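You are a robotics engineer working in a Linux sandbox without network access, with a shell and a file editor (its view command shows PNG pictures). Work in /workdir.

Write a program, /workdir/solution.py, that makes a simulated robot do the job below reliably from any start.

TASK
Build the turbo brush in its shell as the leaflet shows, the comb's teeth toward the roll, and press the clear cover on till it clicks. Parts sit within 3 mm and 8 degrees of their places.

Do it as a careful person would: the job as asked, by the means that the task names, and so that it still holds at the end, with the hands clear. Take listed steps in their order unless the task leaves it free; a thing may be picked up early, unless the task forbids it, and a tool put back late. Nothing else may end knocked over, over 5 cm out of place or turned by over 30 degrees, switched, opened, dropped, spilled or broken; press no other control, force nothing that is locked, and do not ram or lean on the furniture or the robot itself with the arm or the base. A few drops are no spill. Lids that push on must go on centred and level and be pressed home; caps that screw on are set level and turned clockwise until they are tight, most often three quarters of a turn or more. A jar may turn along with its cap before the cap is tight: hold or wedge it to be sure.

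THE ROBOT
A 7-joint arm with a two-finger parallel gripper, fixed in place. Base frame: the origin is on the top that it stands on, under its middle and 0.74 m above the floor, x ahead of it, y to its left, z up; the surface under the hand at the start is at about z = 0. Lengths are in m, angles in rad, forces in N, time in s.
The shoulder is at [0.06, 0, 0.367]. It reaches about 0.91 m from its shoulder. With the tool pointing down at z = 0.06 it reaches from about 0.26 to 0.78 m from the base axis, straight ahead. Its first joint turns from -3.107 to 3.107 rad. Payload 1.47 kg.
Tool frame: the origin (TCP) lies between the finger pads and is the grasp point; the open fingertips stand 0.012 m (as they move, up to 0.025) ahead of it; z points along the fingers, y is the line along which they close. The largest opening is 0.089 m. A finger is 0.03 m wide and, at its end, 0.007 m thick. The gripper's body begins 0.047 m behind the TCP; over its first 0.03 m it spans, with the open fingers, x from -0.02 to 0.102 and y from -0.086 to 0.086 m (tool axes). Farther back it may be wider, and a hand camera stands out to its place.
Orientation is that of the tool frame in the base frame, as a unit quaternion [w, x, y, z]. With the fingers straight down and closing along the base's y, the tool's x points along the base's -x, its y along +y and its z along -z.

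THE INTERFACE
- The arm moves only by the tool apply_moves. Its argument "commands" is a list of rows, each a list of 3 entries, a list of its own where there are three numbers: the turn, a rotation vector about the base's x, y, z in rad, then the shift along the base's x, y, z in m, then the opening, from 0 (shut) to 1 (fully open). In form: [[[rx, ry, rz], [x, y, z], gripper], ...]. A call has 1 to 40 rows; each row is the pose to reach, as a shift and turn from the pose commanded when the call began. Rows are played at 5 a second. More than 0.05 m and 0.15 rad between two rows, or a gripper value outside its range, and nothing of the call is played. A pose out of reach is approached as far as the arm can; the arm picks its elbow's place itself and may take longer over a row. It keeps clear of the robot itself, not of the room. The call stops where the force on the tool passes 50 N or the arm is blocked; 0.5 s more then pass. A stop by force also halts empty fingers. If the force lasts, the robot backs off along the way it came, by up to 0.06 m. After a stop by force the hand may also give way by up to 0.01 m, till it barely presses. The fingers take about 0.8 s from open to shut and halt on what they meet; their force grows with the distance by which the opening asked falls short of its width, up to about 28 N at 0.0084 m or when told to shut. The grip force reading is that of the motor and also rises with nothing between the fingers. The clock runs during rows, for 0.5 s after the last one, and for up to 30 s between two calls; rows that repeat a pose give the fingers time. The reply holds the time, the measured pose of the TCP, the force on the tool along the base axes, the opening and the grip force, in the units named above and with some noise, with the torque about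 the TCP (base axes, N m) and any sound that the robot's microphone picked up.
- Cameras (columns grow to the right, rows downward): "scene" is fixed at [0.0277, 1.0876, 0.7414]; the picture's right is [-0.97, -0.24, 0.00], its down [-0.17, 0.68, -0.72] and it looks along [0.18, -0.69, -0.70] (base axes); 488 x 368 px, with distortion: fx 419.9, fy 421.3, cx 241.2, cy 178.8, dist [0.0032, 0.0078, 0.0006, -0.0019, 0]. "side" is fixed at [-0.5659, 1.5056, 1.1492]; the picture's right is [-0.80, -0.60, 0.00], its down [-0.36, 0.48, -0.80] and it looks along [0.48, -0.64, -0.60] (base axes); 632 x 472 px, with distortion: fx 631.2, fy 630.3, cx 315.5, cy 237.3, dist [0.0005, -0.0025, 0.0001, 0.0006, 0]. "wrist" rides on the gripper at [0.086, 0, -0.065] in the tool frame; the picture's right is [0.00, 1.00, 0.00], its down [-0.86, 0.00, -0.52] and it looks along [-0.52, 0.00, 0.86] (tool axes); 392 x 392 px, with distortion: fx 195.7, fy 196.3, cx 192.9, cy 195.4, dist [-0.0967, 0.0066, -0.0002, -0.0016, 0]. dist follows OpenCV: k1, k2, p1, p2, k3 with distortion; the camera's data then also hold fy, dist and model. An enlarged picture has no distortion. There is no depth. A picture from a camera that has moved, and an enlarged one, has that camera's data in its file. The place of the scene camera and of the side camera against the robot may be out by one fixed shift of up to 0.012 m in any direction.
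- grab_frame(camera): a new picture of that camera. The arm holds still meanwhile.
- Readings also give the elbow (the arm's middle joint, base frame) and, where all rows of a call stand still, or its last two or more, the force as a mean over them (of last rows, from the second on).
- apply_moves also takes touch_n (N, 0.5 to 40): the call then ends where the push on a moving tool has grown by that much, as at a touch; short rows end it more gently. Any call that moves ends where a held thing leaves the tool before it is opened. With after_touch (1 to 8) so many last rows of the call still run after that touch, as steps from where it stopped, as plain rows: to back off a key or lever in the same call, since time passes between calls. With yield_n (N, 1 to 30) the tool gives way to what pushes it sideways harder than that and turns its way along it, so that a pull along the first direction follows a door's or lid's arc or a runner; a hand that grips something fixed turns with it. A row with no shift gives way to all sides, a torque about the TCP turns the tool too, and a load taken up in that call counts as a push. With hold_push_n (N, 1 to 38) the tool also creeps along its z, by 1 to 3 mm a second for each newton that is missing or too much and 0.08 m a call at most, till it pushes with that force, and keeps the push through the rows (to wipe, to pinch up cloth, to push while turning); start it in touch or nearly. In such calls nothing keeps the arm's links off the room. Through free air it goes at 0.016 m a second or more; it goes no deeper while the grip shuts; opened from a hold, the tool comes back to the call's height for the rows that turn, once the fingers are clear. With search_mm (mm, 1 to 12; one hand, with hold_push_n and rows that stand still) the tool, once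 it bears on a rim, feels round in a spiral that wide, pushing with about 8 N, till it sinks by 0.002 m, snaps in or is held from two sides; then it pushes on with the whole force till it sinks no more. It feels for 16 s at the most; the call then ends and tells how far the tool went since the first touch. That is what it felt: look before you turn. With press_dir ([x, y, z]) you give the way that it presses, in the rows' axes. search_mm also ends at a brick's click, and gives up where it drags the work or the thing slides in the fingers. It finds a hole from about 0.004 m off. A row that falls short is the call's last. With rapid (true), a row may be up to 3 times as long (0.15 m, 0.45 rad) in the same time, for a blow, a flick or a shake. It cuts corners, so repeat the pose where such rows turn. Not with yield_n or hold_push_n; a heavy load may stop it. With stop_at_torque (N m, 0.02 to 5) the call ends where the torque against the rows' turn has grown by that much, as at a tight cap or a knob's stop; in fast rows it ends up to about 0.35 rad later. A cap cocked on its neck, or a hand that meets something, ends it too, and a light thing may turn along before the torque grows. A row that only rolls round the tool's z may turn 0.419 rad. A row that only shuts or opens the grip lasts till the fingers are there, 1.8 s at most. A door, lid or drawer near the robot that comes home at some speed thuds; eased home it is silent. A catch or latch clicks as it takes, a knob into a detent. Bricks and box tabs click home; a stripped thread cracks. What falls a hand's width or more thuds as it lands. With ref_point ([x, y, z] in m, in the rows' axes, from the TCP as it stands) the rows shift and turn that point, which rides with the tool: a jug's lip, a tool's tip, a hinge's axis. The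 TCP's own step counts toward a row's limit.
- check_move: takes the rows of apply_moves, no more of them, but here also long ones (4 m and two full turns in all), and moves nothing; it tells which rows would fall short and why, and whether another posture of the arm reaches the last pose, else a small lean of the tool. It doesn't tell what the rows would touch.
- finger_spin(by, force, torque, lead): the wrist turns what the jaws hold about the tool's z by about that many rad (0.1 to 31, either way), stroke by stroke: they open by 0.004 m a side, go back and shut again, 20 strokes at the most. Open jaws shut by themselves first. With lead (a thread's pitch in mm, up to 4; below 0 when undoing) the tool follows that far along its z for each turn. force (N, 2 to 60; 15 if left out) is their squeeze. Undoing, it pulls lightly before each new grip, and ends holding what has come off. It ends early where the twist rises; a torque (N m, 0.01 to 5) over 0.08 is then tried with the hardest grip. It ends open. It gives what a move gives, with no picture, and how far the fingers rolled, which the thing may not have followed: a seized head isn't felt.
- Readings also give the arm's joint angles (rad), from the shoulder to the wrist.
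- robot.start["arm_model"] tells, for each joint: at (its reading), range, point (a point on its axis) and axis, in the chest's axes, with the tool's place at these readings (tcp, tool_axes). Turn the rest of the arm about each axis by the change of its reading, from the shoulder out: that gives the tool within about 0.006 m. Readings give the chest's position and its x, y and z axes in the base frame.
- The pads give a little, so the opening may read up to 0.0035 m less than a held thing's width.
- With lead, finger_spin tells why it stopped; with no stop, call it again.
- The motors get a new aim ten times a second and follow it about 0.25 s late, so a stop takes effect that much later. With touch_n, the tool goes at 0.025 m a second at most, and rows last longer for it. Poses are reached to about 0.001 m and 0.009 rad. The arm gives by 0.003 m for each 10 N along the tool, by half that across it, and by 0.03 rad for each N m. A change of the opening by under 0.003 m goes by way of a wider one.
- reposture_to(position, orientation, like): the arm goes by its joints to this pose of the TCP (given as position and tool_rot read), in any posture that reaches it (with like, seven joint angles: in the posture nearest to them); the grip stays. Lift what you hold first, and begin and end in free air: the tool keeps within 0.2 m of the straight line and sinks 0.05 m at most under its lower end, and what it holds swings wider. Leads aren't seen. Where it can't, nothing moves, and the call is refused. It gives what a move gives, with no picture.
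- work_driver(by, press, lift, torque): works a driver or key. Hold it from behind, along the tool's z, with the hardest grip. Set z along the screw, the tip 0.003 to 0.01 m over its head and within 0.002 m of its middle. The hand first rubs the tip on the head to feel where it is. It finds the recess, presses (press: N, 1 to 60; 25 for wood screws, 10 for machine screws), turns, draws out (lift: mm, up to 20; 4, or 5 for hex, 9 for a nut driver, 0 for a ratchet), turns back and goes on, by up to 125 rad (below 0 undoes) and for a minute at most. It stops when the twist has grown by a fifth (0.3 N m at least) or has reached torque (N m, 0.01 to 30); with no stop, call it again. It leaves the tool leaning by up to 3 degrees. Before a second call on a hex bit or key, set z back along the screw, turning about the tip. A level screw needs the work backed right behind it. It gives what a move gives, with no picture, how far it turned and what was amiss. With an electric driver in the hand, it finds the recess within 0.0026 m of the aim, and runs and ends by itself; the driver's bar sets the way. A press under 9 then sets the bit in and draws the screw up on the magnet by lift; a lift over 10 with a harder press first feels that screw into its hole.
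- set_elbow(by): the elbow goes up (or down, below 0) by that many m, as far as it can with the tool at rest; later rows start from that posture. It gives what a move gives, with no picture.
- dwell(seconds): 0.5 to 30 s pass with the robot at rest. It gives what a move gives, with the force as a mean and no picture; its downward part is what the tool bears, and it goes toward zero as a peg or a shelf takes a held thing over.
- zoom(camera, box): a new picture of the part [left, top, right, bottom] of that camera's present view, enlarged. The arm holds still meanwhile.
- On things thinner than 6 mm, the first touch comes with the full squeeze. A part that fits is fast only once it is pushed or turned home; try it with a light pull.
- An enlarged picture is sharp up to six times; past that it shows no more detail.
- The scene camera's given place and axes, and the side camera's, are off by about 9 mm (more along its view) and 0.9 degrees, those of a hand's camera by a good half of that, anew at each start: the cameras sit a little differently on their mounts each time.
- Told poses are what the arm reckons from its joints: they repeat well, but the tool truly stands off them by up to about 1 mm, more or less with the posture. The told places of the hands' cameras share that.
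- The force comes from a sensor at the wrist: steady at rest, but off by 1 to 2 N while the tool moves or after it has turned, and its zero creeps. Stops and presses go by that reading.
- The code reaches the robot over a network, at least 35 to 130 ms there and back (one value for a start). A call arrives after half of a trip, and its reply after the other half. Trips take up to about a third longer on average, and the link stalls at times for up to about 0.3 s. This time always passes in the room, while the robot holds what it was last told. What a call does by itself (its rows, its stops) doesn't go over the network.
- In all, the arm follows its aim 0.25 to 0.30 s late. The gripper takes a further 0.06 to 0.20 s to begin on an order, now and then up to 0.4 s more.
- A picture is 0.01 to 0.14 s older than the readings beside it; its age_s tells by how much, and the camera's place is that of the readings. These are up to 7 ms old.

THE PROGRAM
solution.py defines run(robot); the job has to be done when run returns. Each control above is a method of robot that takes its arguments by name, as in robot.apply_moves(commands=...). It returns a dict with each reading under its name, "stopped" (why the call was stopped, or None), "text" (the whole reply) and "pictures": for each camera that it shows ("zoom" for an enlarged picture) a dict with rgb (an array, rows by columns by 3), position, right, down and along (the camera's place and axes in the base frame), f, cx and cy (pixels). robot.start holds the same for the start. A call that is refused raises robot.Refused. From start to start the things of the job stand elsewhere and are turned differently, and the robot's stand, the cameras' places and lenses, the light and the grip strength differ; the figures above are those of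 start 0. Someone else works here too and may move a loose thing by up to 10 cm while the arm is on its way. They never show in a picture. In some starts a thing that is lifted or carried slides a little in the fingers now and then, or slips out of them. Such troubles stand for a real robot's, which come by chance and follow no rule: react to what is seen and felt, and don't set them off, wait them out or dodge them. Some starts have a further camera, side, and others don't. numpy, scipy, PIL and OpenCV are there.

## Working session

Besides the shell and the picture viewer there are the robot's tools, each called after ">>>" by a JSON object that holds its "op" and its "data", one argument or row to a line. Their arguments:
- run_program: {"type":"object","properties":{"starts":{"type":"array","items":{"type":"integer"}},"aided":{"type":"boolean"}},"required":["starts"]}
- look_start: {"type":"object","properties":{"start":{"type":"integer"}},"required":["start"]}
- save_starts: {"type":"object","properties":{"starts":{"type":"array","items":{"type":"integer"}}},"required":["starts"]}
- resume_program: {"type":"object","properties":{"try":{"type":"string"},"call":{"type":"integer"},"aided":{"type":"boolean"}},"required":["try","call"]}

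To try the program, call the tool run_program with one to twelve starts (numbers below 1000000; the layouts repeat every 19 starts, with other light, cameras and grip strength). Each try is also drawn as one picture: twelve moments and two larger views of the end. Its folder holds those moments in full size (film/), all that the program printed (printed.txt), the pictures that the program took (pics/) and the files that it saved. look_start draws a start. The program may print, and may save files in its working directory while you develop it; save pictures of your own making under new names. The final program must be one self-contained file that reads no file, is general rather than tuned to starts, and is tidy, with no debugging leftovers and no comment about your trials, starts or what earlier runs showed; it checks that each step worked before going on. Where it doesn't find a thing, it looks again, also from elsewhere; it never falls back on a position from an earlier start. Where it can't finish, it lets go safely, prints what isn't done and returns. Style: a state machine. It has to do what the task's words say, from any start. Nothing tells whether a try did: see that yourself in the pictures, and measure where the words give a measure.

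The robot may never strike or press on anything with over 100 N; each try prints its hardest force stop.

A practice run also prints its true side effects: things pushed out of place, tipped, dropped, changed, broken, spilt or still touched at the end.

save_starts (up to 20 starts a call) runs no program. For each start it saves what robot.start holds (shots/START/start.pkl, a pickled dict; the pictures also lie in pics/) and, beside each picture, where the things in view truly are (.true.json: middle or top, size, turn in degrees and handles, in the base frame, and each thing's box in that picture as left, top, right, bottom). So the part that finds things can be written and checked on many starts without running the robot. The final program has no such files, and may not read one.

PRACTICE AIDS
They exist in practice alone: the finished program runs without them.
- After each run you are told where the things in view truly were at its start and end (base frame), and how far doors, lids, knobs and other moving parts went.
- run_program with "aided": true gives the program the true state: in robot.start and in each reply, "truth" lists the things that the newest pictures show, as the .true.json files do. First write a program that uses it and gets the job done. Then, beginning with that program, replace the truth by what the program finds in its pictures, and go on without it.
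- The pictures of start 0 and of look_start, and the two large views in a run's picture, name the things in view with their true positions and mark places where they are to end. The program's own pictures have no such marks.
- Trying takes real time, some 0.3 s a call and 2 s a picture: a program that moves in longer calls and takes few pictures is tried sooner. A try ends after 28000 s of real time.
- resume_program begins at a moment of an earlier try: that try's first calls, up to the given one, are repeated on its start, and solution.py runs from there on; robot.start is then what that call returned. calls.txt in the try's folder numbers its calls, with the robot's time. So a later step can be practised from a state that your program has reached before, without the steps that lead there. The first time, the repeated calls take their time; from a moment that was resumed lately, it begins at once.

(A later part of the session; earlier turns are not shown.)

```bash
cd /workdir/dev; ls -la . src; wc -l src/*.py; cat src/00_head.py src/10_geometry.py
```

```text
.:
total 4336
drwxr-xr-x 3 agent agent    4096 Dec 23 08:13 .
drwxr-xr-x 7 agent agent    4096 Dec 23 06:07 ..
-rw-r--r-- 1 agent agent     922 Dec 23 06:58 c1.py
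-rw-r--r-- 1 agent agent     224 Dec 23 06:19 c6.npy
-rw-r--r-- 1 agent agent     272 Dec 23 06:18 c7.npy
-rw-r--r-- 1 agent agent    1588 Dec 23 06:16 cal1.py
-rw-r--r-- 1 agent agent    1642 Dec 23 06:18 cal2.py
-rw-r--r-- 1 agent agent    1328 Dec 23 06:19 cal3.py
-rw-r--r-- 1 agent agent    6402 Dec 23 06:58 calib.pkl
-rw-r--r-- 1 agent agent    1399 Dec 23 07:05 col1.py
-rw-r--r-- 1 agent agent    1397 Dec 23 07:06 col2.py
-rw-r--r-- 1 agent agent 4231726 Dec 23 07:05 colours.pkl
-rw-r--r-- 1 agent agent    7322 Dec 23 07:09 devlib.py
-rw-r--r-- 1 agent agent    1069 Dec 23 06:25 e1.py
-rw-r--r-- 1 agent agent    3282 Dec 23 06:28 e2.py
-rw-r--r-- 1 agent agent    1681 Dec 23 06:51 e3.py
-rw-r--r-- 1 agent agent     256 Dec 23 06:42 err10.npy
-rw-r--r-- 1 agent agent    1273 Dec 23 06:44 g_hand.py
-rw-r--r-- 1 agent agent    3202 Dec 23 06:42 g_parts.py
-rw-r--r-- 1 agent agent    2459 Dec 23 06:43 g_parts2.py
-rw-r--r-- 1 agent agent    3597 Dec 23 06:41 g_shell.py
-rw-r--r-- 1 agent agent    1247 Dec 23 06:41 g_shell2.py
-rw-r--r-- 1 agent agent    1931 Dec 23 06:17 kin0.py
-rw-r--r-- 1 agent agent    2324 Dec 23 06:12 lib0.py
-rw-r--r-- 1 agent agent    2478 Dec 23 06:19 meas.py
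-rw-r--r-- 1 agent agent    1108 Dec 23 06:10 mont.py
-rw-r--r-- 1 agent agent    1298 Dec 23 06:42 parts.pkl
-rw-r--r-- 1 agent agent   41383 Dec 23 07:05 poses.pkl
-rw-r--r-- 1 agent agent     588 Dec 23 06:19 s1.py
-rw-r--r-- 1 agent agent    1054 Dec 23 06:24 s2.py
-rw-r--r-- 1 agent agent    2398 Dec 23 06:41 shell.pkl
-rw-r--r-- 1 agent agent    2989 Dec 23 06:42 shell2.pkl
drwxr-xr-x 2 agent agent    4096 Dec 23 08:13 src
-rw-r--r-- 1 agent agent    1999 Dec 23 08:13 t_plan.py
-rw-r--r-- 1 agent agent    1052 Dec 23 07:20 t_search.py
-rw-r--r-- 1 agent agent    2349 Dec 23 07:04 t_truth.py
-rw-r--r-- 1 agent agent     958 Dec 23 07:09 tables.pkl
-rw-r--r-- 1 agent agent     448 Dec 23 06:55 v1.py
-rw-r--r-- 1 agent agent    1027 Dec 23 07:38 v2.py

src:
total 72
drwxr-xr-x 2 agent agent  4096 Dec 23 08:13 .
drwxr-xr-x 3 agent agent  4096 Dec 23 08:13 ..
-rw-r--r-- 1 agent agent   689 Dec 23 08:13 00_head.py
-rw-r--r-- 1 agent agent  9819 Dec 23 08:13 10_geometry.py
-rw-r--r-- 1 agent agent  6309 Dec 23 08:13 20_models.py
-rw-r--r-- 1 agent agent 18120 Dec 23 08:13 30_vision.py
-rw-r--r-- 1 agent agent  8130 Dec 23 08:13 40_arm.py
-rw-r--r-- 1 agent agent  9763 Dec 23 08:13 50_plan.py
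   18 src/00_head.py
  224 src/10_geometry.py
   94 src/20_models.py
  312 src/30_vision.py
  167 src/40_arm.py
  175 src/50_plan.py
  990 total
"""Builds the turbo brush in its shell and presses the clear cover on.

Every thing of the job is a model made of convex solids. The hand camera finds each one by its
colours and edges; a planner picks a grip that clears the surroundings both where the part lies and
where it goes. A state machine takes the parts in the leaflet's order and checks each step by touch
and by sight.

Lengths are in mm and poses are 4 x 4 matrices; only the class Arm speaks the robot's units.
"""
import collections
import functools
import itertools

import cv2
import numpy as np
from scipy.ndimage import gaussian_filter1d
from scipy.spatial import ConvexHull
from scipy.spatial.transform import Rotation


# ---------------------------------------------------------------------------------------------
# Poses and solids
# ---------------------------------------------------------------------------------------------

def shift(x=0.0, y=0.0, z=0.0):
    pose = np.eye(4)
    pose[:3, 3] = x, y, z
    return pose


def turn(axis, degrees):
    """Rotation about the axis 'x', 'y' or 'z'."""
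    i, j = {'x': (1, 2), 'y': (2, 0), 'z': (0, 1)}[axis]
    cos, sin = np.cos(np.radians(degrees)), np.sin(np.radians(degrees))
    pose = np.eye(4)
    pose[i, i], pose[i, j], pose[j, i], pose[j, j] = cos, -sin, sin, cos
    return pose


def twist(step):
    """Pose of a shift and a rotation vector, given as six numbers."""
    pose = shift(*step[:3])
    pose[:3, :3] = Rotation.from_rotvec(step[3:]).as_matrix()
    return pose


def untwist(pose):
    return np.r_[pose[:3, 3], Rotation.from_matrix(pose[:3, :3]).as_rotvec()]


def inverse(pose):
    result = np.eye(4)
    result[:3, :3] = pose[:3, :3].T
    result[:3, 3] = -pose[:3, 3] @ pose[:3, :3]
    return result


def carry(pose, points):
    return np.asarray(points, float) @ pose[:3, :3].T + pose[:3, 3]


def unit(vectors):
    return vectors / np.maximum(np.linalg.norm(vectors, axis=-1, keepdims=True), 1e-9)


def thinned(items, most):
    return items[np.linspace(0, len(items) - 1, min(most, len(items))).astype(int)]


def heading(pose):
    """Direction of the pose's x axis, seen from above, in degrees."""
    return np.degrees(np.arctan2(pose[1, 0], pose[0, 0]))


def box(xs, ys, zs):
    return np.array(list(itertools.product(xs, ys, zs)), float)


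def prism(axis, ends, outline):
    """A convex outline drawn out along an axis; it lists the two other coordinates in order."""
    return np.vstack([np.insert(np.array(outline, float), 'xyz'.index(axis), end, axis=1) for end in ends])


def rod(axis, ends, diameter, sides=20):
    angles = np.arange(sides) * 2 * np.pi / sides
    radius = diameter / 2 * (1 + (np.pi / sides) ** 2 / 6)
    return prism(axis, ends, radius * np.c_[np.cos(angles), np.sin(angles)])


def both_sides(solids, axis='x'):
    """The solids and their mirror images."""
    sign = np.where(np.arange(3) == 'xyz'.index(axis), -1, 1)
    return list(solids) + [solid * sign for solid in solids]


def moved(pose, solids):
    return [carry(pose, solid) for solid in solids]


def inset(path, depth):
    """The open path, moved to its left by depth."""
    along = unit(np.diff(np.array(path, float), axis=0))
    left = np.c_[-along[:, 1], along[:, 0]]
    before, after = np.vstack([left[:1], left]), np.vstack([left, left[-1:]])
    return path + depth * (before + after) / (1 + (before * after).sum(1))[:, None]


def walls(path, profile):
    """Solids that follow the path with a cross-section of (depth to the left, height) corners."""
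    rings = [np.insert(inset(path, depth), 2, height, axis=1) for depth, height in profile]
    return [np.vstack([ring[i:i + 2] for ring in rings]) for i in range(len(path) - 1)]


class Model:
    """A union of coloured convex solids, with points sampled along its edges and over its faces.

    The colour named first is its main one; alike are the turns that leave it as it is."""

    def __init__(self, step, alike=(np.eye(4),), **solids_by_colour):
        self.step, self.main_colour = step, next(iter(solids_by_colour))
        self.alike, self.spins = np.array(alike), len(alike) > 2
        self.solids = [solid for solids in solids_by_colour.values() for solid in solids]
        self.colours = np.array([colour for colour, solids in solids_by_colour.items() for _ in solids])
        self.corners = np.vstack(self.solids)
        self.centre = (self.corners.min(0) + self.corners.max(0)) / 2
        self.radius = np.linalg.norm(self.corners - self.centre, axis=1).max()
        self.balls = np.array([np.r_[solid.mean(0), np.linalg.norm(solid - solid.mean(0), axis=1).max()]
                               for solid in self.solids])
        self.planes, edges, faces = zip(*(self._sample(index) for index in range(len(self.solids))))
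        self.first_plane = np.cumsum([0] + [len(planes) for planes in self.planes[:-1]])
        self.all_planes = np.vstack(self.planes)
        self.edges = self._true_edges(np.vstack(edges), np.repeat(self.colours, [len(e) for e in edges]))
        self.sharp = (self.edges[:, 2] * self.edges[:, 3]).sum(1) < 0.9
        skin = np.vstack(faces)
        exposed = self.distance(skin[:, 0] + 0.2 * skin[:, 1]) > 0
        self.skin = skin[exposed]
        self.skin_colour = np.repeat(self.colours, [len(f) for f in faces])[exposed]
        self.cloud = np.vstack([self.skin[:, 0], self.edges[self.sharp, 0]])

    def _sample(self, index):
        """Planes of a solid, its edge samples (point, direction, two normals, two ways across the
        faces) and its face samples (point, normal)."""
        solid = self.solids[index]
        hull = ConvexHull(solid)
        face = (np.abs(hull.equations[:, None] - hull.equations).max(2) < 1e-3).argmax(1)
        normals = hull.equations[:, :3]
        edges, faces = [], []
        for i, k in itertools.product(range(len(face)), range(3)):
            j = hull.neighbors[i, k]
            if face[i] < face[j]:
                start, end = solid[np.delete(hull.simplices[i], k)]
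                along = unit(end - start)
                across = np.cross(along, normals[[i, j]])
                across *= np.sign((across * normals[[j, i]]).sum(1))[:, None]
                count = int(np.ceil(np.linalg.norm(end - start) / self.step))
                edges += [[start + (end - start) * (n + 0.5) / count, along, normals[i], normals[j], *across]
                          for n in range(count)]
        triangles = solid[hull.simplices]
        sides = triangles[:, 1:] - triangles[:, :1]
        area = np.linalg.norm(np.cross(sides[:, 0], sides[:, 1]), axis=1) / 2
        count = int(area.sum() / self.step ** 2 / 2) + 4
        which = np.searchsorted(np.cumsum(area), (np.arange(count) + 0.5) / count * area.sum())
        mix = np.outer(np.arange(count), [0.7549, 0.5698]) % 1
        mix = np.where(mix.sum(1, keepdims=True) > 1, 1 - mix, mix)
        faces = np.stack([triangles[which, 0] + (mix[:, :, None] * sides[which]).sum(1), normals[which]], 1)
        return hull.equations[np.unique(face)], np.array(edges), faces

    def _true_edges(self, edges, colours):
        """Leaves out the edges that are buried, and the seams where like-coloured faces run on."""
        point = edges[:, 0]
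        keep = np.zeros(len(edges), bool)
        for side in (0, 1):
            keep |= self.distance(point - 0.1 * edges[:, 4 + side] + 0.05 * edges[:, 2 + side]) > 0
        for side in (0, 1):
            beyond, out = point + 0.3 * edges[:, 4 + side], 0.1 * edges[:, 2 + side]
            under = self._distances(beyond - out)
            keep &= ~((under.min(1) < 0) & (self.colours[under.argmin(1)] == colours)
                      & (self.distance(beyond + out) > 0) & ((edges[:, 2] * edges[:, 3]).sum(1) < 0.9))
        return edges[keep]

    def _distances(self, points):
        heights = points @ self.all_planes[:, :3].T + self.all_planes[:, 3]
        return np.maximum.reduceat(heights, self.first_plane, axis=1)

    def distance(self, points):
        """A lower bound of the distance of each point from the model; negative inside it."""
        return self._distances(points).min(1)

    def nearest_alike(self, pose, other):
        """The pose that looks like the first and is turned least against the second."""
        twins = pose @ self.alike
        return twins[(twins[:, :3, :3] * other[:3, :3]).sum((1, 2)).argmax()]

    def apart(self, pose, other):
        """How far two poses are apart, in mm and in degrees."""
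        step = inverse(other) @ self.nearest_alike(pose, other)
        cosine = step[0, 0] if self.spins else (np.trace(step[:3, :3]) - 1) / 2
        return np.linalg.norm(carry(step, self.centre) - self.centre), np.degrees(np.arccos(np.clip(cosine, -1, 1)))

    def hides(self, points, eye):
        """Which points the model hides from the eye."""
        rays = points - eye
        lengths = np.linalg.norm(rays, axis=1)
        rays = rays / lengths[:, None]
        to_balls = self.balls[:, :3] - eye
        near = (to_balls ** 2).sum(1) - (rays @ to_balls.T) ** 2 < self.balls[:, 3] ** 2
        hidden = np.zeros(len(points), bool)
        for index in np.flatnonzero(near.any(0) & (self.colours != 'clear')):
            chosen = np.flatnonzero(near[:, index] & ~hidden)
            planes = self.planes[index]
            rate = rays[chosen] @ planes[:, :3].T + 1e-12
            crossing = -(planes[:, :3] @ eye + planes[:, 3] + 0.03) / rate
            enter = np.where(rate < 0, crossing, 0).max(1)
            leave = np.where(rate > 0, crossing, np.inf).min(1)
            hidden[chosen] = enter < np.minimum(leave, lengths[chosen] - 0.2)
        return hidden

    def outline(self, eye):
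        """Points and directions of the edges that face the eye."""
        facing = (self.edges[:, 2:4] * (eye - self.edges[:, :1])).sum(2) > 0
        return self.edges[np.where(self.sharp, facing.any(1), facing.sum(1) == 1), :2]


class Body:
    """A model in a pose: in the base frame, or in the tool frame while it is held."""

    def __init__(self, model, pose, held=False):
        self.model, self.pose, self.held = model, pose, held

    def pose_in(self, view):
        return view.tool @ self.pose if self.held else self.pose

    @property
    def middle(self):
        return carry(self.pose, self.model.centre)

    @property
    def corners(self):
        return carry(self.pose, self.model.corners)

    def distance(self, points):
        return self.model.distance(carry(inverse(self.pose), points))
```

```bash
cd /workdir/dev; cat src/20_models.py
```

```text
# ---------------------------------------------------------------------------------------------
# The things of the job and the robot's hand. The shell's y points to its neck, z = 0 is the table.
# ---------------------------------------------------------------------------------------------

def fork(thickness, width, notch, foot, seat, top, chamfer):
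    """An upright with a notch for an axle along x."""
    ends = (-thickness / 2, thickness / 2)
    prong = [(notch / 2, foot), (width / 2, foot), (width / 2, top), (notch / 2 + chamfer, top), (notch / 2, top - 3)]
    return both_sides([prism('x', ends, prong)], 'y') + [box(ends, (-notch / 2, notch / 2), (foot, seat))]


def comb_holder(foot):
    cheek = prism('x', (45.4, 50.5), [(2, foot), (4.5, foot), (4.5, foot + 13), (3.3, foot + 13), (2, foot + 10.3)])
    return both_sides([cheek], 'y') + [box((50.5, 53.5), (-4.5, 4.5), (foot, foot + 13))]


def neck_cradle(foot, top):
    """A trough along y."""
    ends = (-18.8, 18.8)
    cheek = prism('y', ends, [(7.3, foot), (21.9, foot), (21.9, top), (18.8, top), (7.3, top - 11.5)])
    return both_sides([cheek]) + [box((-7.3, 7.3), ends, (foot, top - 11.5))]


def make_shell():
    path = np.array([(0, -82), (78, -82), (86, -74), (86, 10), (36, 54), (21.9, 54)])
    inner = inset(path, 6.25)
    half = walls(path, [(0, 9), (0, 21), (4.5, 21), (4.5, 9)]) + walls(path, [(4.5, 9), (4.5, 26.9), (6.25, 26.9), (6.25, 9)])
    half += [prism('z', (9, 13), [*inner[:3], (79.75, -59), (0, -59)]), box((61.15, 79.75), (-59, -33), (9, 13)),
             prism('z', (9, 13), [(0, -33), (79.75, -33), *inner[3:5], (0, inner[4, 1])])]
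    socket = (both_sides([prism('y', (-10.9, 10.9), [(4.3, 13), (6.2, 13), (6.2, 20), (4.3, 18)])])
              + both_sides([prism('x', (-6.2, 6.2), [(8.4, 13), (10.9, 13), (10.9, 20), (8.4, 17.5)])], 'y'))
    half += moved(shift(67.3, -46), socket) + moved(shift(0, -69), comb_holder(13))
    solids = both_sides(half) + moved(shift(0, 63.15), neck_cradle(9, 28.9)) + [box((-19.7, 19.7), (37.3, 39.1), (13, 16.8))]
    for x, y in (-67, -16), (-45.5, -16), (-45.5, 11), (22.8, 11):
        solids += moved(shift(x, y), fork(4, 12.7, 6.8, 13, 32.7, 42, 1.75))
    return Model(3.0, dark=solids)


def make_cover():
    path = np.array([(0, -68), (78, -68), (86, -60), (86, 24), (36, 68), (23, 68)])
    roof = (30.6, 31.8, 44.8, 44)
    dome = [(side * x, y, z) for (x, y), top in zip(path[1:], roof) for side in (-1, 1) for z in (6, top)]
    handle = prism('x', (-6.8, 6.8), [(-25.3, 37.2), (17.7, 43.8), (13.7, 58), (-21.8, 58)])
    return Model(3.0, purple=[handle], clear=[np.array(dome)], rim=both_sides(walls(path, [(0, 0), (0, 6), (2.2, 6), (2.2, 0)])))


def finger_reach(gap):
    """How far the fingertips stand ahead of the tool's origin."""
    return np.sqrt(55 ** 2 - (gap / 2 - 9) ** 2) - 29.9


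@functools.lru_cache(maxsize=None)
def hand_model(gap):
    """The fingers at this opening, their links and the gripper's body, in the tool frame."""
    y, z = gap / 2, finger_reach(gap)
    finger = [box((-15.5, 15.5), (y, y + 7.4), (z - 39, z)), box((-9, 9), (y, y + 14.3), (z - 39, z - 9)),
              prism('x', (-15.5, 15.5), [(y + 2, z - 39), (y + 14, z - 39), (y + 18, z - 46), (27, -78), (13, -78)]),
              prism('x', (-9, 9), [(y + 14, z - 39), (y + 34, z - 57), (y + 42, z - 70), (45, -95), (20, -76)])]
    housing = np.vstack([box((-20, 20), (-42, 42), (-47,)), box((-37, 37), (-50, 50), (-85, -150))])
    return Model(12.0, dark=both_sides(finger, 'y') + [housing, box((-60, -37), (-17, 17), (-120, -80))],
                 clear=[box((70, 102), (-17, 17), (-100, -47)), box((30, 80), (-8, 8), (-150, -90)), rod('z', (-290, -150), 96, 8)])


SPINS = [turn('x', angle) for angle in range(0, 360, 10)]
SHELL = make_shell()
SHELL_BOARD = Model(4.0, wood=[box((-99.8, 99.8), (-97.8, 95.7), (0, 8.6))],
                    white=both_sides([box((86.7, 96.4), (-65.9, 7.8), (8.6, 17.5))])
                    + [box((-29.8, 29.8), (-92.5, -82.7), (8.6, 17.5)), box((-18, 18), (82.2, 91.8), (8.6, 17.5))])
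SHELL_ON_BOARD = Model(4.0, dark=SHELL.solids, wood=SHELL_BOARD.solids[:1], white=SHELL_BOARD.solids[1:])
AXLE_BOARD = Model(4.0, wood=[box((-85, 85), (-130, 130), (0, 9))] + moved(shift(36, 81), neck_cradle(9, 28))
                   + [solid for x, y in ((-67.3, -95), (67.3, -95), (-31.2, -15), (37.2, -15), (-55.7, 75), (-34.2, 75))
                      for solid in moved(shift(x, y), fork(4, 12.7, 6.8, 9, 31, 37, 1.75))])
COMB_BOARD = Model(4.0, dark=[box((-75, 75), (-78, 22), (0, 9))] + both_sides(comb_holder(9)))
WALL = Model(200.0, clear=[box((-900, 1200), (445, 900), (0, 1200))])
LEAFLET = Model(15.0, white=[prism('x', (-210, 210), [(-96, 0), (96, 265), (96, 0)])])
STAND = Model(8.0, dark=[box((-140, 139), (-130, 216), (68, 103)), rod('z', (0, 68), 220),
                         carry(shift(-85, 160), rod('z', (103, 600), 70, 8))],
              white=moved(shift(60), [rod('z', (103, 116), 130), rod('z', (116, 240), 104), rod('z', (240, 430), 190)]))

BLOCK = Model(1.2, [np.eye(4), turn('z', 180)], brass=fork(8, 16, 6.7, 0, 12, 25, 2.8))
COMB = Model(1.8, red=[box((-49.8, 49.8), (-1.5, 1.5), (0, 30))]
             + [prism('x', (x - 1.1, x + 1.1), [(1, 12.3), (5.3, 15), (1, 22.5)]) for x in range(-40, 41, 5)])
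ROLL = Model(2.0, SPINS, purple=[rod('x', (-48.1, -45), 32.1, 28), rod('x', (-45, 56.9), 21, 24),
                                 rod('x', (56.9, 60), 32.1, 28), rod('x', (60, 63.1), 10.8, 16)],
             white=[rod('x', (-60.1, -52), 27.2), rod('x', (-63.1, -48), 10.8, 16)], steel=[rod('x', (-73.8, 73.8), 5.8, 16)])
GEAR = Model(1.5, SPINS + [turn('z', 180) @ spin for spin in SPINS],
             orange=[rod('x', (-8.35, 8.35), 10.8, 16), rod('x', (-4, 4), 37.6, 32)], steel=[rod('x', (-14.6, 14.6), 5.8, 16)])
TURBINE = Model(2.0, SPINS, green=[rod('x', (-26.4, -22.3), 10.8, 16), rod('x', (0.3, 32.4), 42.9, 32), rod('x', (32.4, 36.4), 10.8, 16)],
                brass=[rod('x', (-43.6, -35.6), 19.3)], steel=[rod('x', (-35.6, 44.4), 5.8, 16)])
NECK = Model(2.0, SPINS, grey=[rod('x', (-33, -28.7), 41, 32), rod('x', (-28.7, 33), 35, 32)],
             mark=[rod('x', (-33.1, 33.1), 30, 32)] + [rod('x', (x, x + 1.3), 35.6, 32) for x in (19, 23, 27)])
COVER = make_cover()
```

```bash
cd /workdir/dev; cat src/30_vision.py
```

```text
# ---------------------------------------------------------------------------------------------
# Fitting models to pictures
# ---------------------------------------------------------------------------------------------

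ANYWHERE, ON_LEVEL = (10, 10, 10, 15, 15, 15), (10, 10, 0.02, 0.02, 0.02, 10)
NEUTRAL = np.array([0.17, -0.1])
# log(red / green), log(blue / green) and log brightness against the table's, then their spreads:
# along the way from neutral to that tint, across it, and in brightness.
PALETTE = {'table': (0.0, 0.0, -0.1, 0.04, 0.025, 0.5), 'clear': (0.15, 0.04, -0.1, 0.03, 0.035, 0.35),
           'dark': (0.15, -0.06, -0.7, 0.035, 0.035, 0.4), 'grey': (0.155, -0.07, 0.22, 0.02, 0.02, 0.3),
           'white': (0.19, -0.135, 0.4, 0.025, 0.025, 0.45), 'wood': (0.37, -0.43, -0.05, 0.08, 0.035, 0.45),
           'brass': (0.36, -0.76, -0.35, 0.22, 0.08, 0.5), 'orange': (0.82, -0.85, -0.55, 0.25, 0.16, 0.5),
           'red': (1.05, -0.11, -0.8, 0.28, 0.07, 0.5), 'purple': (0.5, 0.5, -0.55, 0.22, 0.08, 0.5),
           'green': (-0.48, -0.76, -0.9, 0.28, 0.2, 0.55)}


class Optics:
    """What is known of the hand camera: how it sits off its told place, and the table's colour in it."""

    def __init__(self):
        self.error, self.table = np.eye(4), None


class View:
    """An undistorted picture, the camera that took it, and the hand as it stood then."""

    def __init__(self, picture, optics, tool=None, hand=None):
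        self.image = picture['rgb'].astype(np.float32)
        self.size = np.array(self.image.shape[1::-1])
        self.focal, self.middle = picture['f'], np.array([picture['cx'], picture['cy']])
        self.told = told_camera(picture)
        self.optics, self.tool, self.hands = optics, tool, [hand] * (hand is not None)

    @property
    def camera(self):
        return self.told @ self.optics.error

    def colours(self):
        """For each colour of the palette, how likely each pixel is to show it, from 0 to 255."""
        logs = np.log((cv2.GaussianBlur(self.image, (0, 0), 1.0) + 8) / (self.optics.table + 8).astype(np.float32))
        red, blue, light = logs[..., 0] - logs[..., 1], logs[..., 2] - logs[..., 1], logs.mean(2)
        odds = {}
        for name, (mean_red, mean_blue, mean_light, along, across, shade) in PALETTE.items():
            cos, sin = unit(np.array([mean_red, mean_blue]) - NEUTRAL).tolist()
            r, b = red - mean_red, blue - mean_blue
            misfit = ((cos * r + sin * b) / along) ** 2 + ((cos * b - sin * r) / across) ** 2 + ((light - mean_light) / shade) ** 2
            odds[name] = (1 + misfit / 8) ** -5.5 / (along * across) ** 0.5
        total = sum(odds.values()) + 0.02
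        return {name: (255 * odds[name] / total).astype(np.uint8) for name in odds}

    def open_pixels(self, bodies):
        """1 for the pixels that neither the hand nor one of the bodies covers, else 0."""
        mask = np.ones(self.image.shape[:2], np.uint8)
        for body in bodies + self.hands:
            for solid, colour in zip(body.model.solids, body.model.colours):
                pixels, depth = self.project(carry(body.pose_in(self), solid))
                if colour != 'clear' and depth.max() > 20:
                    cv2.fillConvexPoly(mask, cv2.convexHull(np.clip(pixels, -3e4, 3e4).astype(np.int32)), 0)
        return cv2.erode(mask, np.ones((5, 5), np.uint8))

    def project(self, points):
        local = carry(inverse(self.camera), points)
        depth = np.maximum(local[..., 2], 1.0)
        return local[..., :2] / depth[..., None] * self.focal + self.middle, depth

    def on_level(self, pixels, height):
        """Where the rays through the pixels meet a level plane."""
        camera = self.camera
        rays = (np.asarray(pixels) - self.middle) / self.focal @ camera[:3, :2].T + camera[:3, 2]
        return camera[:3, 3] + rays * (height - camera[2, 3]) / np.minimum(rays[..., 2:], -1e-3)

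    def sees(self, points, bodies, margin=3):
        """Which points lie in the picture with neither the hand nor one of the bodies in front."""
        pixels, _ = self.project(points)
        seen = np.all((pixels > margin) & (pixels < self.size - 1 - margin), axis=1)
        for body in bodies + self.hands:
            if seen.any():
                back = inverse(body.pose_in(self))
                seen[seen] = ~body.model.hides(carry(back, points[seen]), carry(back, self.camera[:3, 3]))
        return seen

    def edges_of(self, body, others):
        """The body's visible edge points, their pixels, the picture's normals there, and mm per pixel."""
        pose = body.pose_in(self)
        outline = body.model.outline(carry(inverse(pose), self.camera[:3, 3]))
        points, along = carry(pose, outline[:, 0]), outline[:, 1] @ pose[:3, :3].T
        seen = self.sees(points, [body] + others)
        points, along = points[seen], along[seen]
        pixels, depth = self.project(points)
        tangent = unit(self.project(points + 0.1 * along)[0] - pixels)
        return points, pixels, tangent[:, ::-1] * [1, -1], depth / self.focal

    def edges_near(self, pixels, normals, span):
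        """The four clearest edges on a line across each pixel: their offsets and clearness, 0 to 1."""
        steps = np.arange(-span, span + 1)
        line = pixels[:, None] + steps[:, None] * normals[:, None]
        sideways = 1.5 * normals[:, None, ::-1] * [1, -1]
        profile = sum(sample(self.image, line + k * sideways) for k in (-1, 0, 1)) / 3
        slope = np.linalg.norm(gaussian_filter1d(profile, 1.0, axis=1, order=1, mode='nearest'), axis=2)
        before, here, after = slope[:, :-2], slope[:, 1:-1], slope[:, 2:]
        contrast = np.where((here > before) & (here >= after), here / np.sqrt(profile[:, 1:-1].mean(2) + 20), 0)
        offsets = steps[1:-1] + (after - before) / np.maximum(4 * here - 2 * (before + after), 1e-6)
        best = np.argsort(-contrast, axis=1)[:, :4]
        contrast = np.take_along_axis(contrast, best, 1)
        clearness = contrast ** 4 / (contrast ** 4 + 0.25 ** 4) * np.minimum(0.5 + contrast / 3, 1)
        return np.where(contrast > 0, np.take_along_axis(offsets, best, 1), 0), clearness


def told_camera(picture):
    pose = shift(*1000 * np.array(picture['position']))
    axes = np.array([picture['right'], picture['down'], picture['along']]).T
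    pose[:3, :3] = Rotation.from_matrix(axes).as_matrix()
    return pose


def stitch(pictures):
    """One picture out of overlapping enlargements that were taken from the same place."""
    spans = np.array([(np.array([(0, 0), np.subtract(p['rgb'].shape[1::-1], 1)]) - (p['cx'], p['cy'])) / p['f'] for p in pictures])
    low, high = spans[:, 0].min(0), spans[:, 1].max(0)
    low = np.where(spans[:, 0] < low + 0.35, spans[:, 0], -np.inf).max(0)
    high = np.where(spans[:, 1] > high - 0.35, spans[:, 1], np.inf).min(0)
    focal = 0.9 * max(picture['f'] for picture in pictures)
    rgb = np.zeros((*((high - low) * focal).astype(int)[::-1], 3), np.uint8)
    for picture, span in sorted(zip(pictures, spans), key=lambda pair: pair[0]['f']):
        scale = np.c_[np.eye(2) * focal / picture['f'], (span[0] - low) * focal]
        cv2.warpAffine(picture['rgb'], scale, rgb.shape[1::-1], rgb, cv2.INTER_CUBIC, cv2.BORDER_TRANSPARENT)
    return {**pictures[0], 'rgb': rgb, 'f': focal, 'cx': -low[0] * focal, 'cy': -low[1] * focal}


def sample(image, pixels, border=cv2.BORDER_REPLICATE):
    return cv2.remap(image, pixels.astype(np.float32), None, cv2.INTER_LINEAR, borderMode=border)


def edge_terms(view, body, others, reach):
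    """For each visible edge point: how it moves across its edge with the body's pose and with the
    camera's, the picture's edges within reach (all in mm), their clearness and the blur."""
    points, pixels, normals, scale = view.edges_of(body, others)
    if len(points) < 4:
        return None
    offsets, clearness = view.edges_near(pixels, normals, int(np.clip(reach / np.median(scale), 2, 50)) + 2)
    camera = view.camera
    local = carry(inverse(camera), points)
    across = np.c_[normals, -(normals * local[:, :2]).sum(1) / local[:, 2]]
    to_body = inverse(body.pose_in(view)) @ camera
    by_body = across @ to_body[:3, :3].T
    rates = np.c_[by_body, np.cross(carry(to_body, local), by_body), -across, -np.cross(local, across)]
    return rates, offsets * scale[:, None], clearness, np.hypot(0.2, 0.6 * scale)


def refine(bodies, views, others=(), reach=3.0, doubt=None, camera_doubt=None):
    """Moves the bodies till their edges lie on those of the pictures.

    doubt tells for each body how far off its present pose may be (three shifts and three turns
    about its own axes, in mm and degrees). With camera_doubt the camera's error is fitted too."""
    count = 6 * len(bodies)
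    doubts = np.array(list(doubt or [ANYWHERE] * len(bodies)) + [camera_doubt or (1e-6,) * 6], float)
    doubts[[index for index, body in enumerate(bodies) if body.model.spins], 3] = 0.01
    stiffness = (doubts * [1, 1, 1, *[np.pi / 180] * 3]).ravel() ** -2.0
    total = np.zeros(count + 6)
    for width in np.geomspace(reach, 0.5, int(np.log2(reach / 0.5) * 1.3) + 2):
        rows = []
        for view, (index, body) in itertools.product(views, enumerate(bodies)):
            terms = edge_terms(view, body, [other for other in [*bodies, *others] if other is not body], width * 1.5)
            if terms:
                rates = np.zeros((len(terms[0]), count + 6))
                rates[:, 6 * index:6 * index + 6], rates[:, count:] = terms[0][:, :6], terms[0][:, 6:]
                rows.append((rates, *terms[1:], np.full(len(rates), body.model.step / 8)))
        if not rows:
            return
        rates, offsets, clearness, blur, share = (np.concatenate(column) for column in zip(*rows))
        step = np.zeros(count + 6)
        for spread in np.geomspace(width / 1.5, width / 4, 6):
            sigma = np.hypot(spread, blur)
            match = clearness * np.exp(-0.5 * ((offsets - (rates @ step)[:, None]) / sigma[:, None]) ** 2)
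            match *= (share / sigma ** 2 / (match.sum(1) + 0.25))[:, None]
            step = np.linalg.solve((rates.T * match.sum(1)) @ rates + np.diag(stiffness),
                                   rates.T @ (match * offsets).sum(1) - stiffness * total)
        total += step
        for index, body in enumerate(bodies):
            body.pose = body.pose @ twist(step[6 * index:6 * index + 6])
        if camera_doubt:
            views[0].optics.error = views[0].optics.error @ twist(step[count:])


def edge_support(body, views, others=()):
    """The share of the body's visible edges that the pictures bear out."""
    hits = [0.0] * (int(body.model.sharp.sum()) // 25 + 5)
    for view in views:
        terms = edge_terms(view, body, [other for other in others if other is not body], 1.0)
        if terms:
            _, offsets, clearness, blur = terms
            hits += list((clearness * np.exp(-0.5 * (offsets / (1.5 * blur[:, None])) ** 2)).max(1))
    return float(np.mean(hits))


def colour_support(body, views, others=()):
    """The share of the body's visible faces of its main colour that the pictures show in that colour."""
    model, hits, weights = body.model, [0.0], [5.0]
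    skin = thinned(model.skin[model.skin_colour == model.main_colour], 400)
    for view in views:
        pose = body.pose_in(view)
        points = carry(pose, skin[:, 0])
        facing = (unit(view.camera[:3, 3] - points) * (skin[:, 1] @ pose[:3, :3].T)).sum(1)
        seen = (facing > 0.2) & view.sees(points, [body] + [other for other in others if other is not body])
        if seen.any():
            hits += list(sample(view.colours[model.main_colour], view.project(points[None, seen])[0])[0] / 255)
            weights += list(facing[seen])
    return float(np.average(hits, weights=weights))


def likeness(body, views, others=()):
    return edge_support(body, views, others) * min(1.0, colour_support(body, views, others) / 0.6)


def colour_peaks(model, beliefs, middle, radius, heights):
    """Points where several views agree on a patch of the model's main colour, the best first."""
    size = 0.8 * np.ptp(model.skin[model.skin_colour == model.main_colour, 0], axis=0).max()
    cell = max(2.0, size / 12)
    steps = np.arange(-radius, radius, cell)
    grid = np.stack(np.meshgrid(heights, middle[1] + steps, middle[0] + steps, indexing='ij')[::-1], -1)
    total, count = np.zeros(grid.shape[:3], np.float32), np.full(grid.shape[:3], 0.3, np.float32)
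    for view, belief in beliefs:
        for level, points in enumerate(grid):
            shown = sample(belief[model.main_colour], view.project(points)[0], cv2.BORDER_CONSTANT)
            total[level] += (shown + 0.5) * (shown != 0)
            count[level] += shown != 0
    near, far = (np.array([cv2.GaussianBlur(level, (0, 0), blur * size / cell) for level in total / count]) for blur in (0.3, 0.9))
    strength, level = (near - far).max(0), (near - far).argmax(0)
    rows, columns = np.nonzero((strength == cv2.dilate(strength, np.ones((13, 13)))) & (strength > max(0.04, 0.25 * strength.max())))
    order = np.argsort(-strength[rows, columns])
    return grid[level[rows, columns], rows, columns][order]


def colour_fit(model, poses, beliefs, steps, level):
    """Shifts and turns each pose till the model covers most of its own colours; gives the best first."""
    chosen = thinned(np.flatnonzero(np.isin(model.skin_colour, list(PALETTE)) & (model.skin[:, 1, 2] > (-0.5 if level else -2))), 260)
    skin, colours = model.skin[chosen].astype(np.float32), model.skin_colour[chosen]
    lowest = -(model.corners @ poses[:, 2, :3].T).min(0)
    for step in steps:
        points, normals = (skin[:, k] @ poses[:, :3, :3].transpose(0, 2, 1) for k in (0, 1))
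        ways = np.stack([*np.eye(3)[:, None, None] + 0 * points, np.cross((0, 0, 1 / model.radius), points)], 1)
        points = points + poses[:, None, :3, 3]
        trials = points[:, None] + step * np.concatenate([ways, -ways, 0 * ways[:, :1]], 1)
        scores = np.zeros((len(poses), 9))
        for view, belief in beliefs:
            facing = np.maximum((unit(view.camera[:3, 3] - points) * normals).sum(2), 0)
            pixels = view.project(trials)[0].reshape(-1, len(skin), 2)
            for colour in set(colours):
                shown = sample(belief[colour], pixels[:, colours == colour], cv2.BORDER_CONSTANT)
                scores += (shown.reshape(*scores.shape, -1) * facing[:, None, colours == colour]).sum(2)
        ahead, back, here = scores[:, :4], scores[:, 4:8], scores[:, 8:]
        moves = step * np.clip((ahead - back) / np.maximum(4 * here - 2 * (ahead + back), 1e-3), -1, 1) * (1, 1, not level, 1)
        poses[:, :3, 3] += moves[:, :3]
        poses[:, :3, :3] = Rotation.from_rotvec(moves[:, 3:] * (0, 0, 1 / model.radius)).as_matrix() @ poses[:, :3, :3]
        poses[:, 2, 3] = np.maximum(poses[:, 2, 3], lowest)
    return poses[np.argsort(-scores.max(1))]


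def settle(body, views, others, doubt=ANYWHERE, reach=4.0):
    """Refines the body and gives its likeness. Teeth, ribs and bristles fit in several places, so it tries those too."""
    others = [other for other in others if other is not body]
    refine([body], views, others, reach, [doubt])
    best = likeness(body, views, others)
    jolts = [shift(4.5), shift(-4.5)] + [turn(axis, angle) for axis in 'yz' for angle in (7, -7) if doubt[3 + 'xyz'.index(axis)] > 1]
    for jolt in jolts + jolts[:2] if body.model.radius > 30 else ():
        trial = Body(body.model, body.pose @ jolt, body.held)
        refine([trial], views, others, 2.5, [doubt])
        score = likeness(trial, views, others)
        if score > best + 0.01:
            body.pose, best = trial.pose, score
    return best


def search(model, rests, views, middle, radius, known, hiding, level=False):
    """The likeliest body of that model near middle, and its likeness.

    rests are the ways in which it may lie, known the other bodies, and hiding those of them whose
    pixels tell nothing of it. A level body stands flat on the table."""
    beliefs = []
    for view in views:
        mask = view.open_pixels(hiding).astype(np.float32)
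        beliefs.append((view, {colour: (view.colours[colour] / np.float32(255) - 0.5) * mask
                               for colour in set(model.colours) & set(PALETTE)}))
    patch = model.skin[model.skin_colour == model.main_colour, 0].mean(0)
    stride, doubt, found = min(model.radius / 3, 16), ON_LEVEL if level else ANYWHERE, []

    def weigh(pose):
        body = Body(model, pose)
        refine([body], views, known, max(5.0, model.radius / 10), [np.minimum(doubt, (10, 10, 10, *0.5 + 15 * np.abs(pose[2, :3])))])
        return body, likeness(body, views, known)

    for peak in colour_peaks(model, beliefs, middle, radius, [patch[2]] if level else [6, 18, 30, 42])[:5]:
        poses = np.array([turn('z', yaw) @ rest for rest in rests for yaw in range(0, 360, 20)])
        poses[:, :3, 3] = peak - poses[:, :3, :3] @ patch
        seeing, distinct = [pair for pair in beliefs if pair[0].sees(peak[None], [], -60)[0]], []
        for pose in colour_fit(model, poses, seeing, [stride] * (6 if level else 3) + [stride / 2] * 2, level):
            if len(distinct) < 2 * len(rests) and all(model.apart(pose, other)[1] > 25 or abs(pose[2, 0] - other[2, 0]) > 0.1
                                                      for other in distinct):
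                distinct.append(pose)
        poses = colour_fit(model, np.array(distinct), seeing, np.geomspace(stride, 1, 8), level)
        if colour_support(Body(model, poses[0]), views, known) > 0.3:
            found += map(weigh, poses)
    if not found:
        return None, 0.0
    best = max(found, key=lambda pair: pair[1])[0]
    settle(best, views, known, doubt)
    middle = carry(best.pose, model.centre)
    twin = Body(model, shift(*middle) @ turn('z', 180) @ shift(*-middle) @ best.pose)
    return max(((body, settle(body, views, known, doubt)) for body in (best, twin)), key=lambda pair: pair[1])
```

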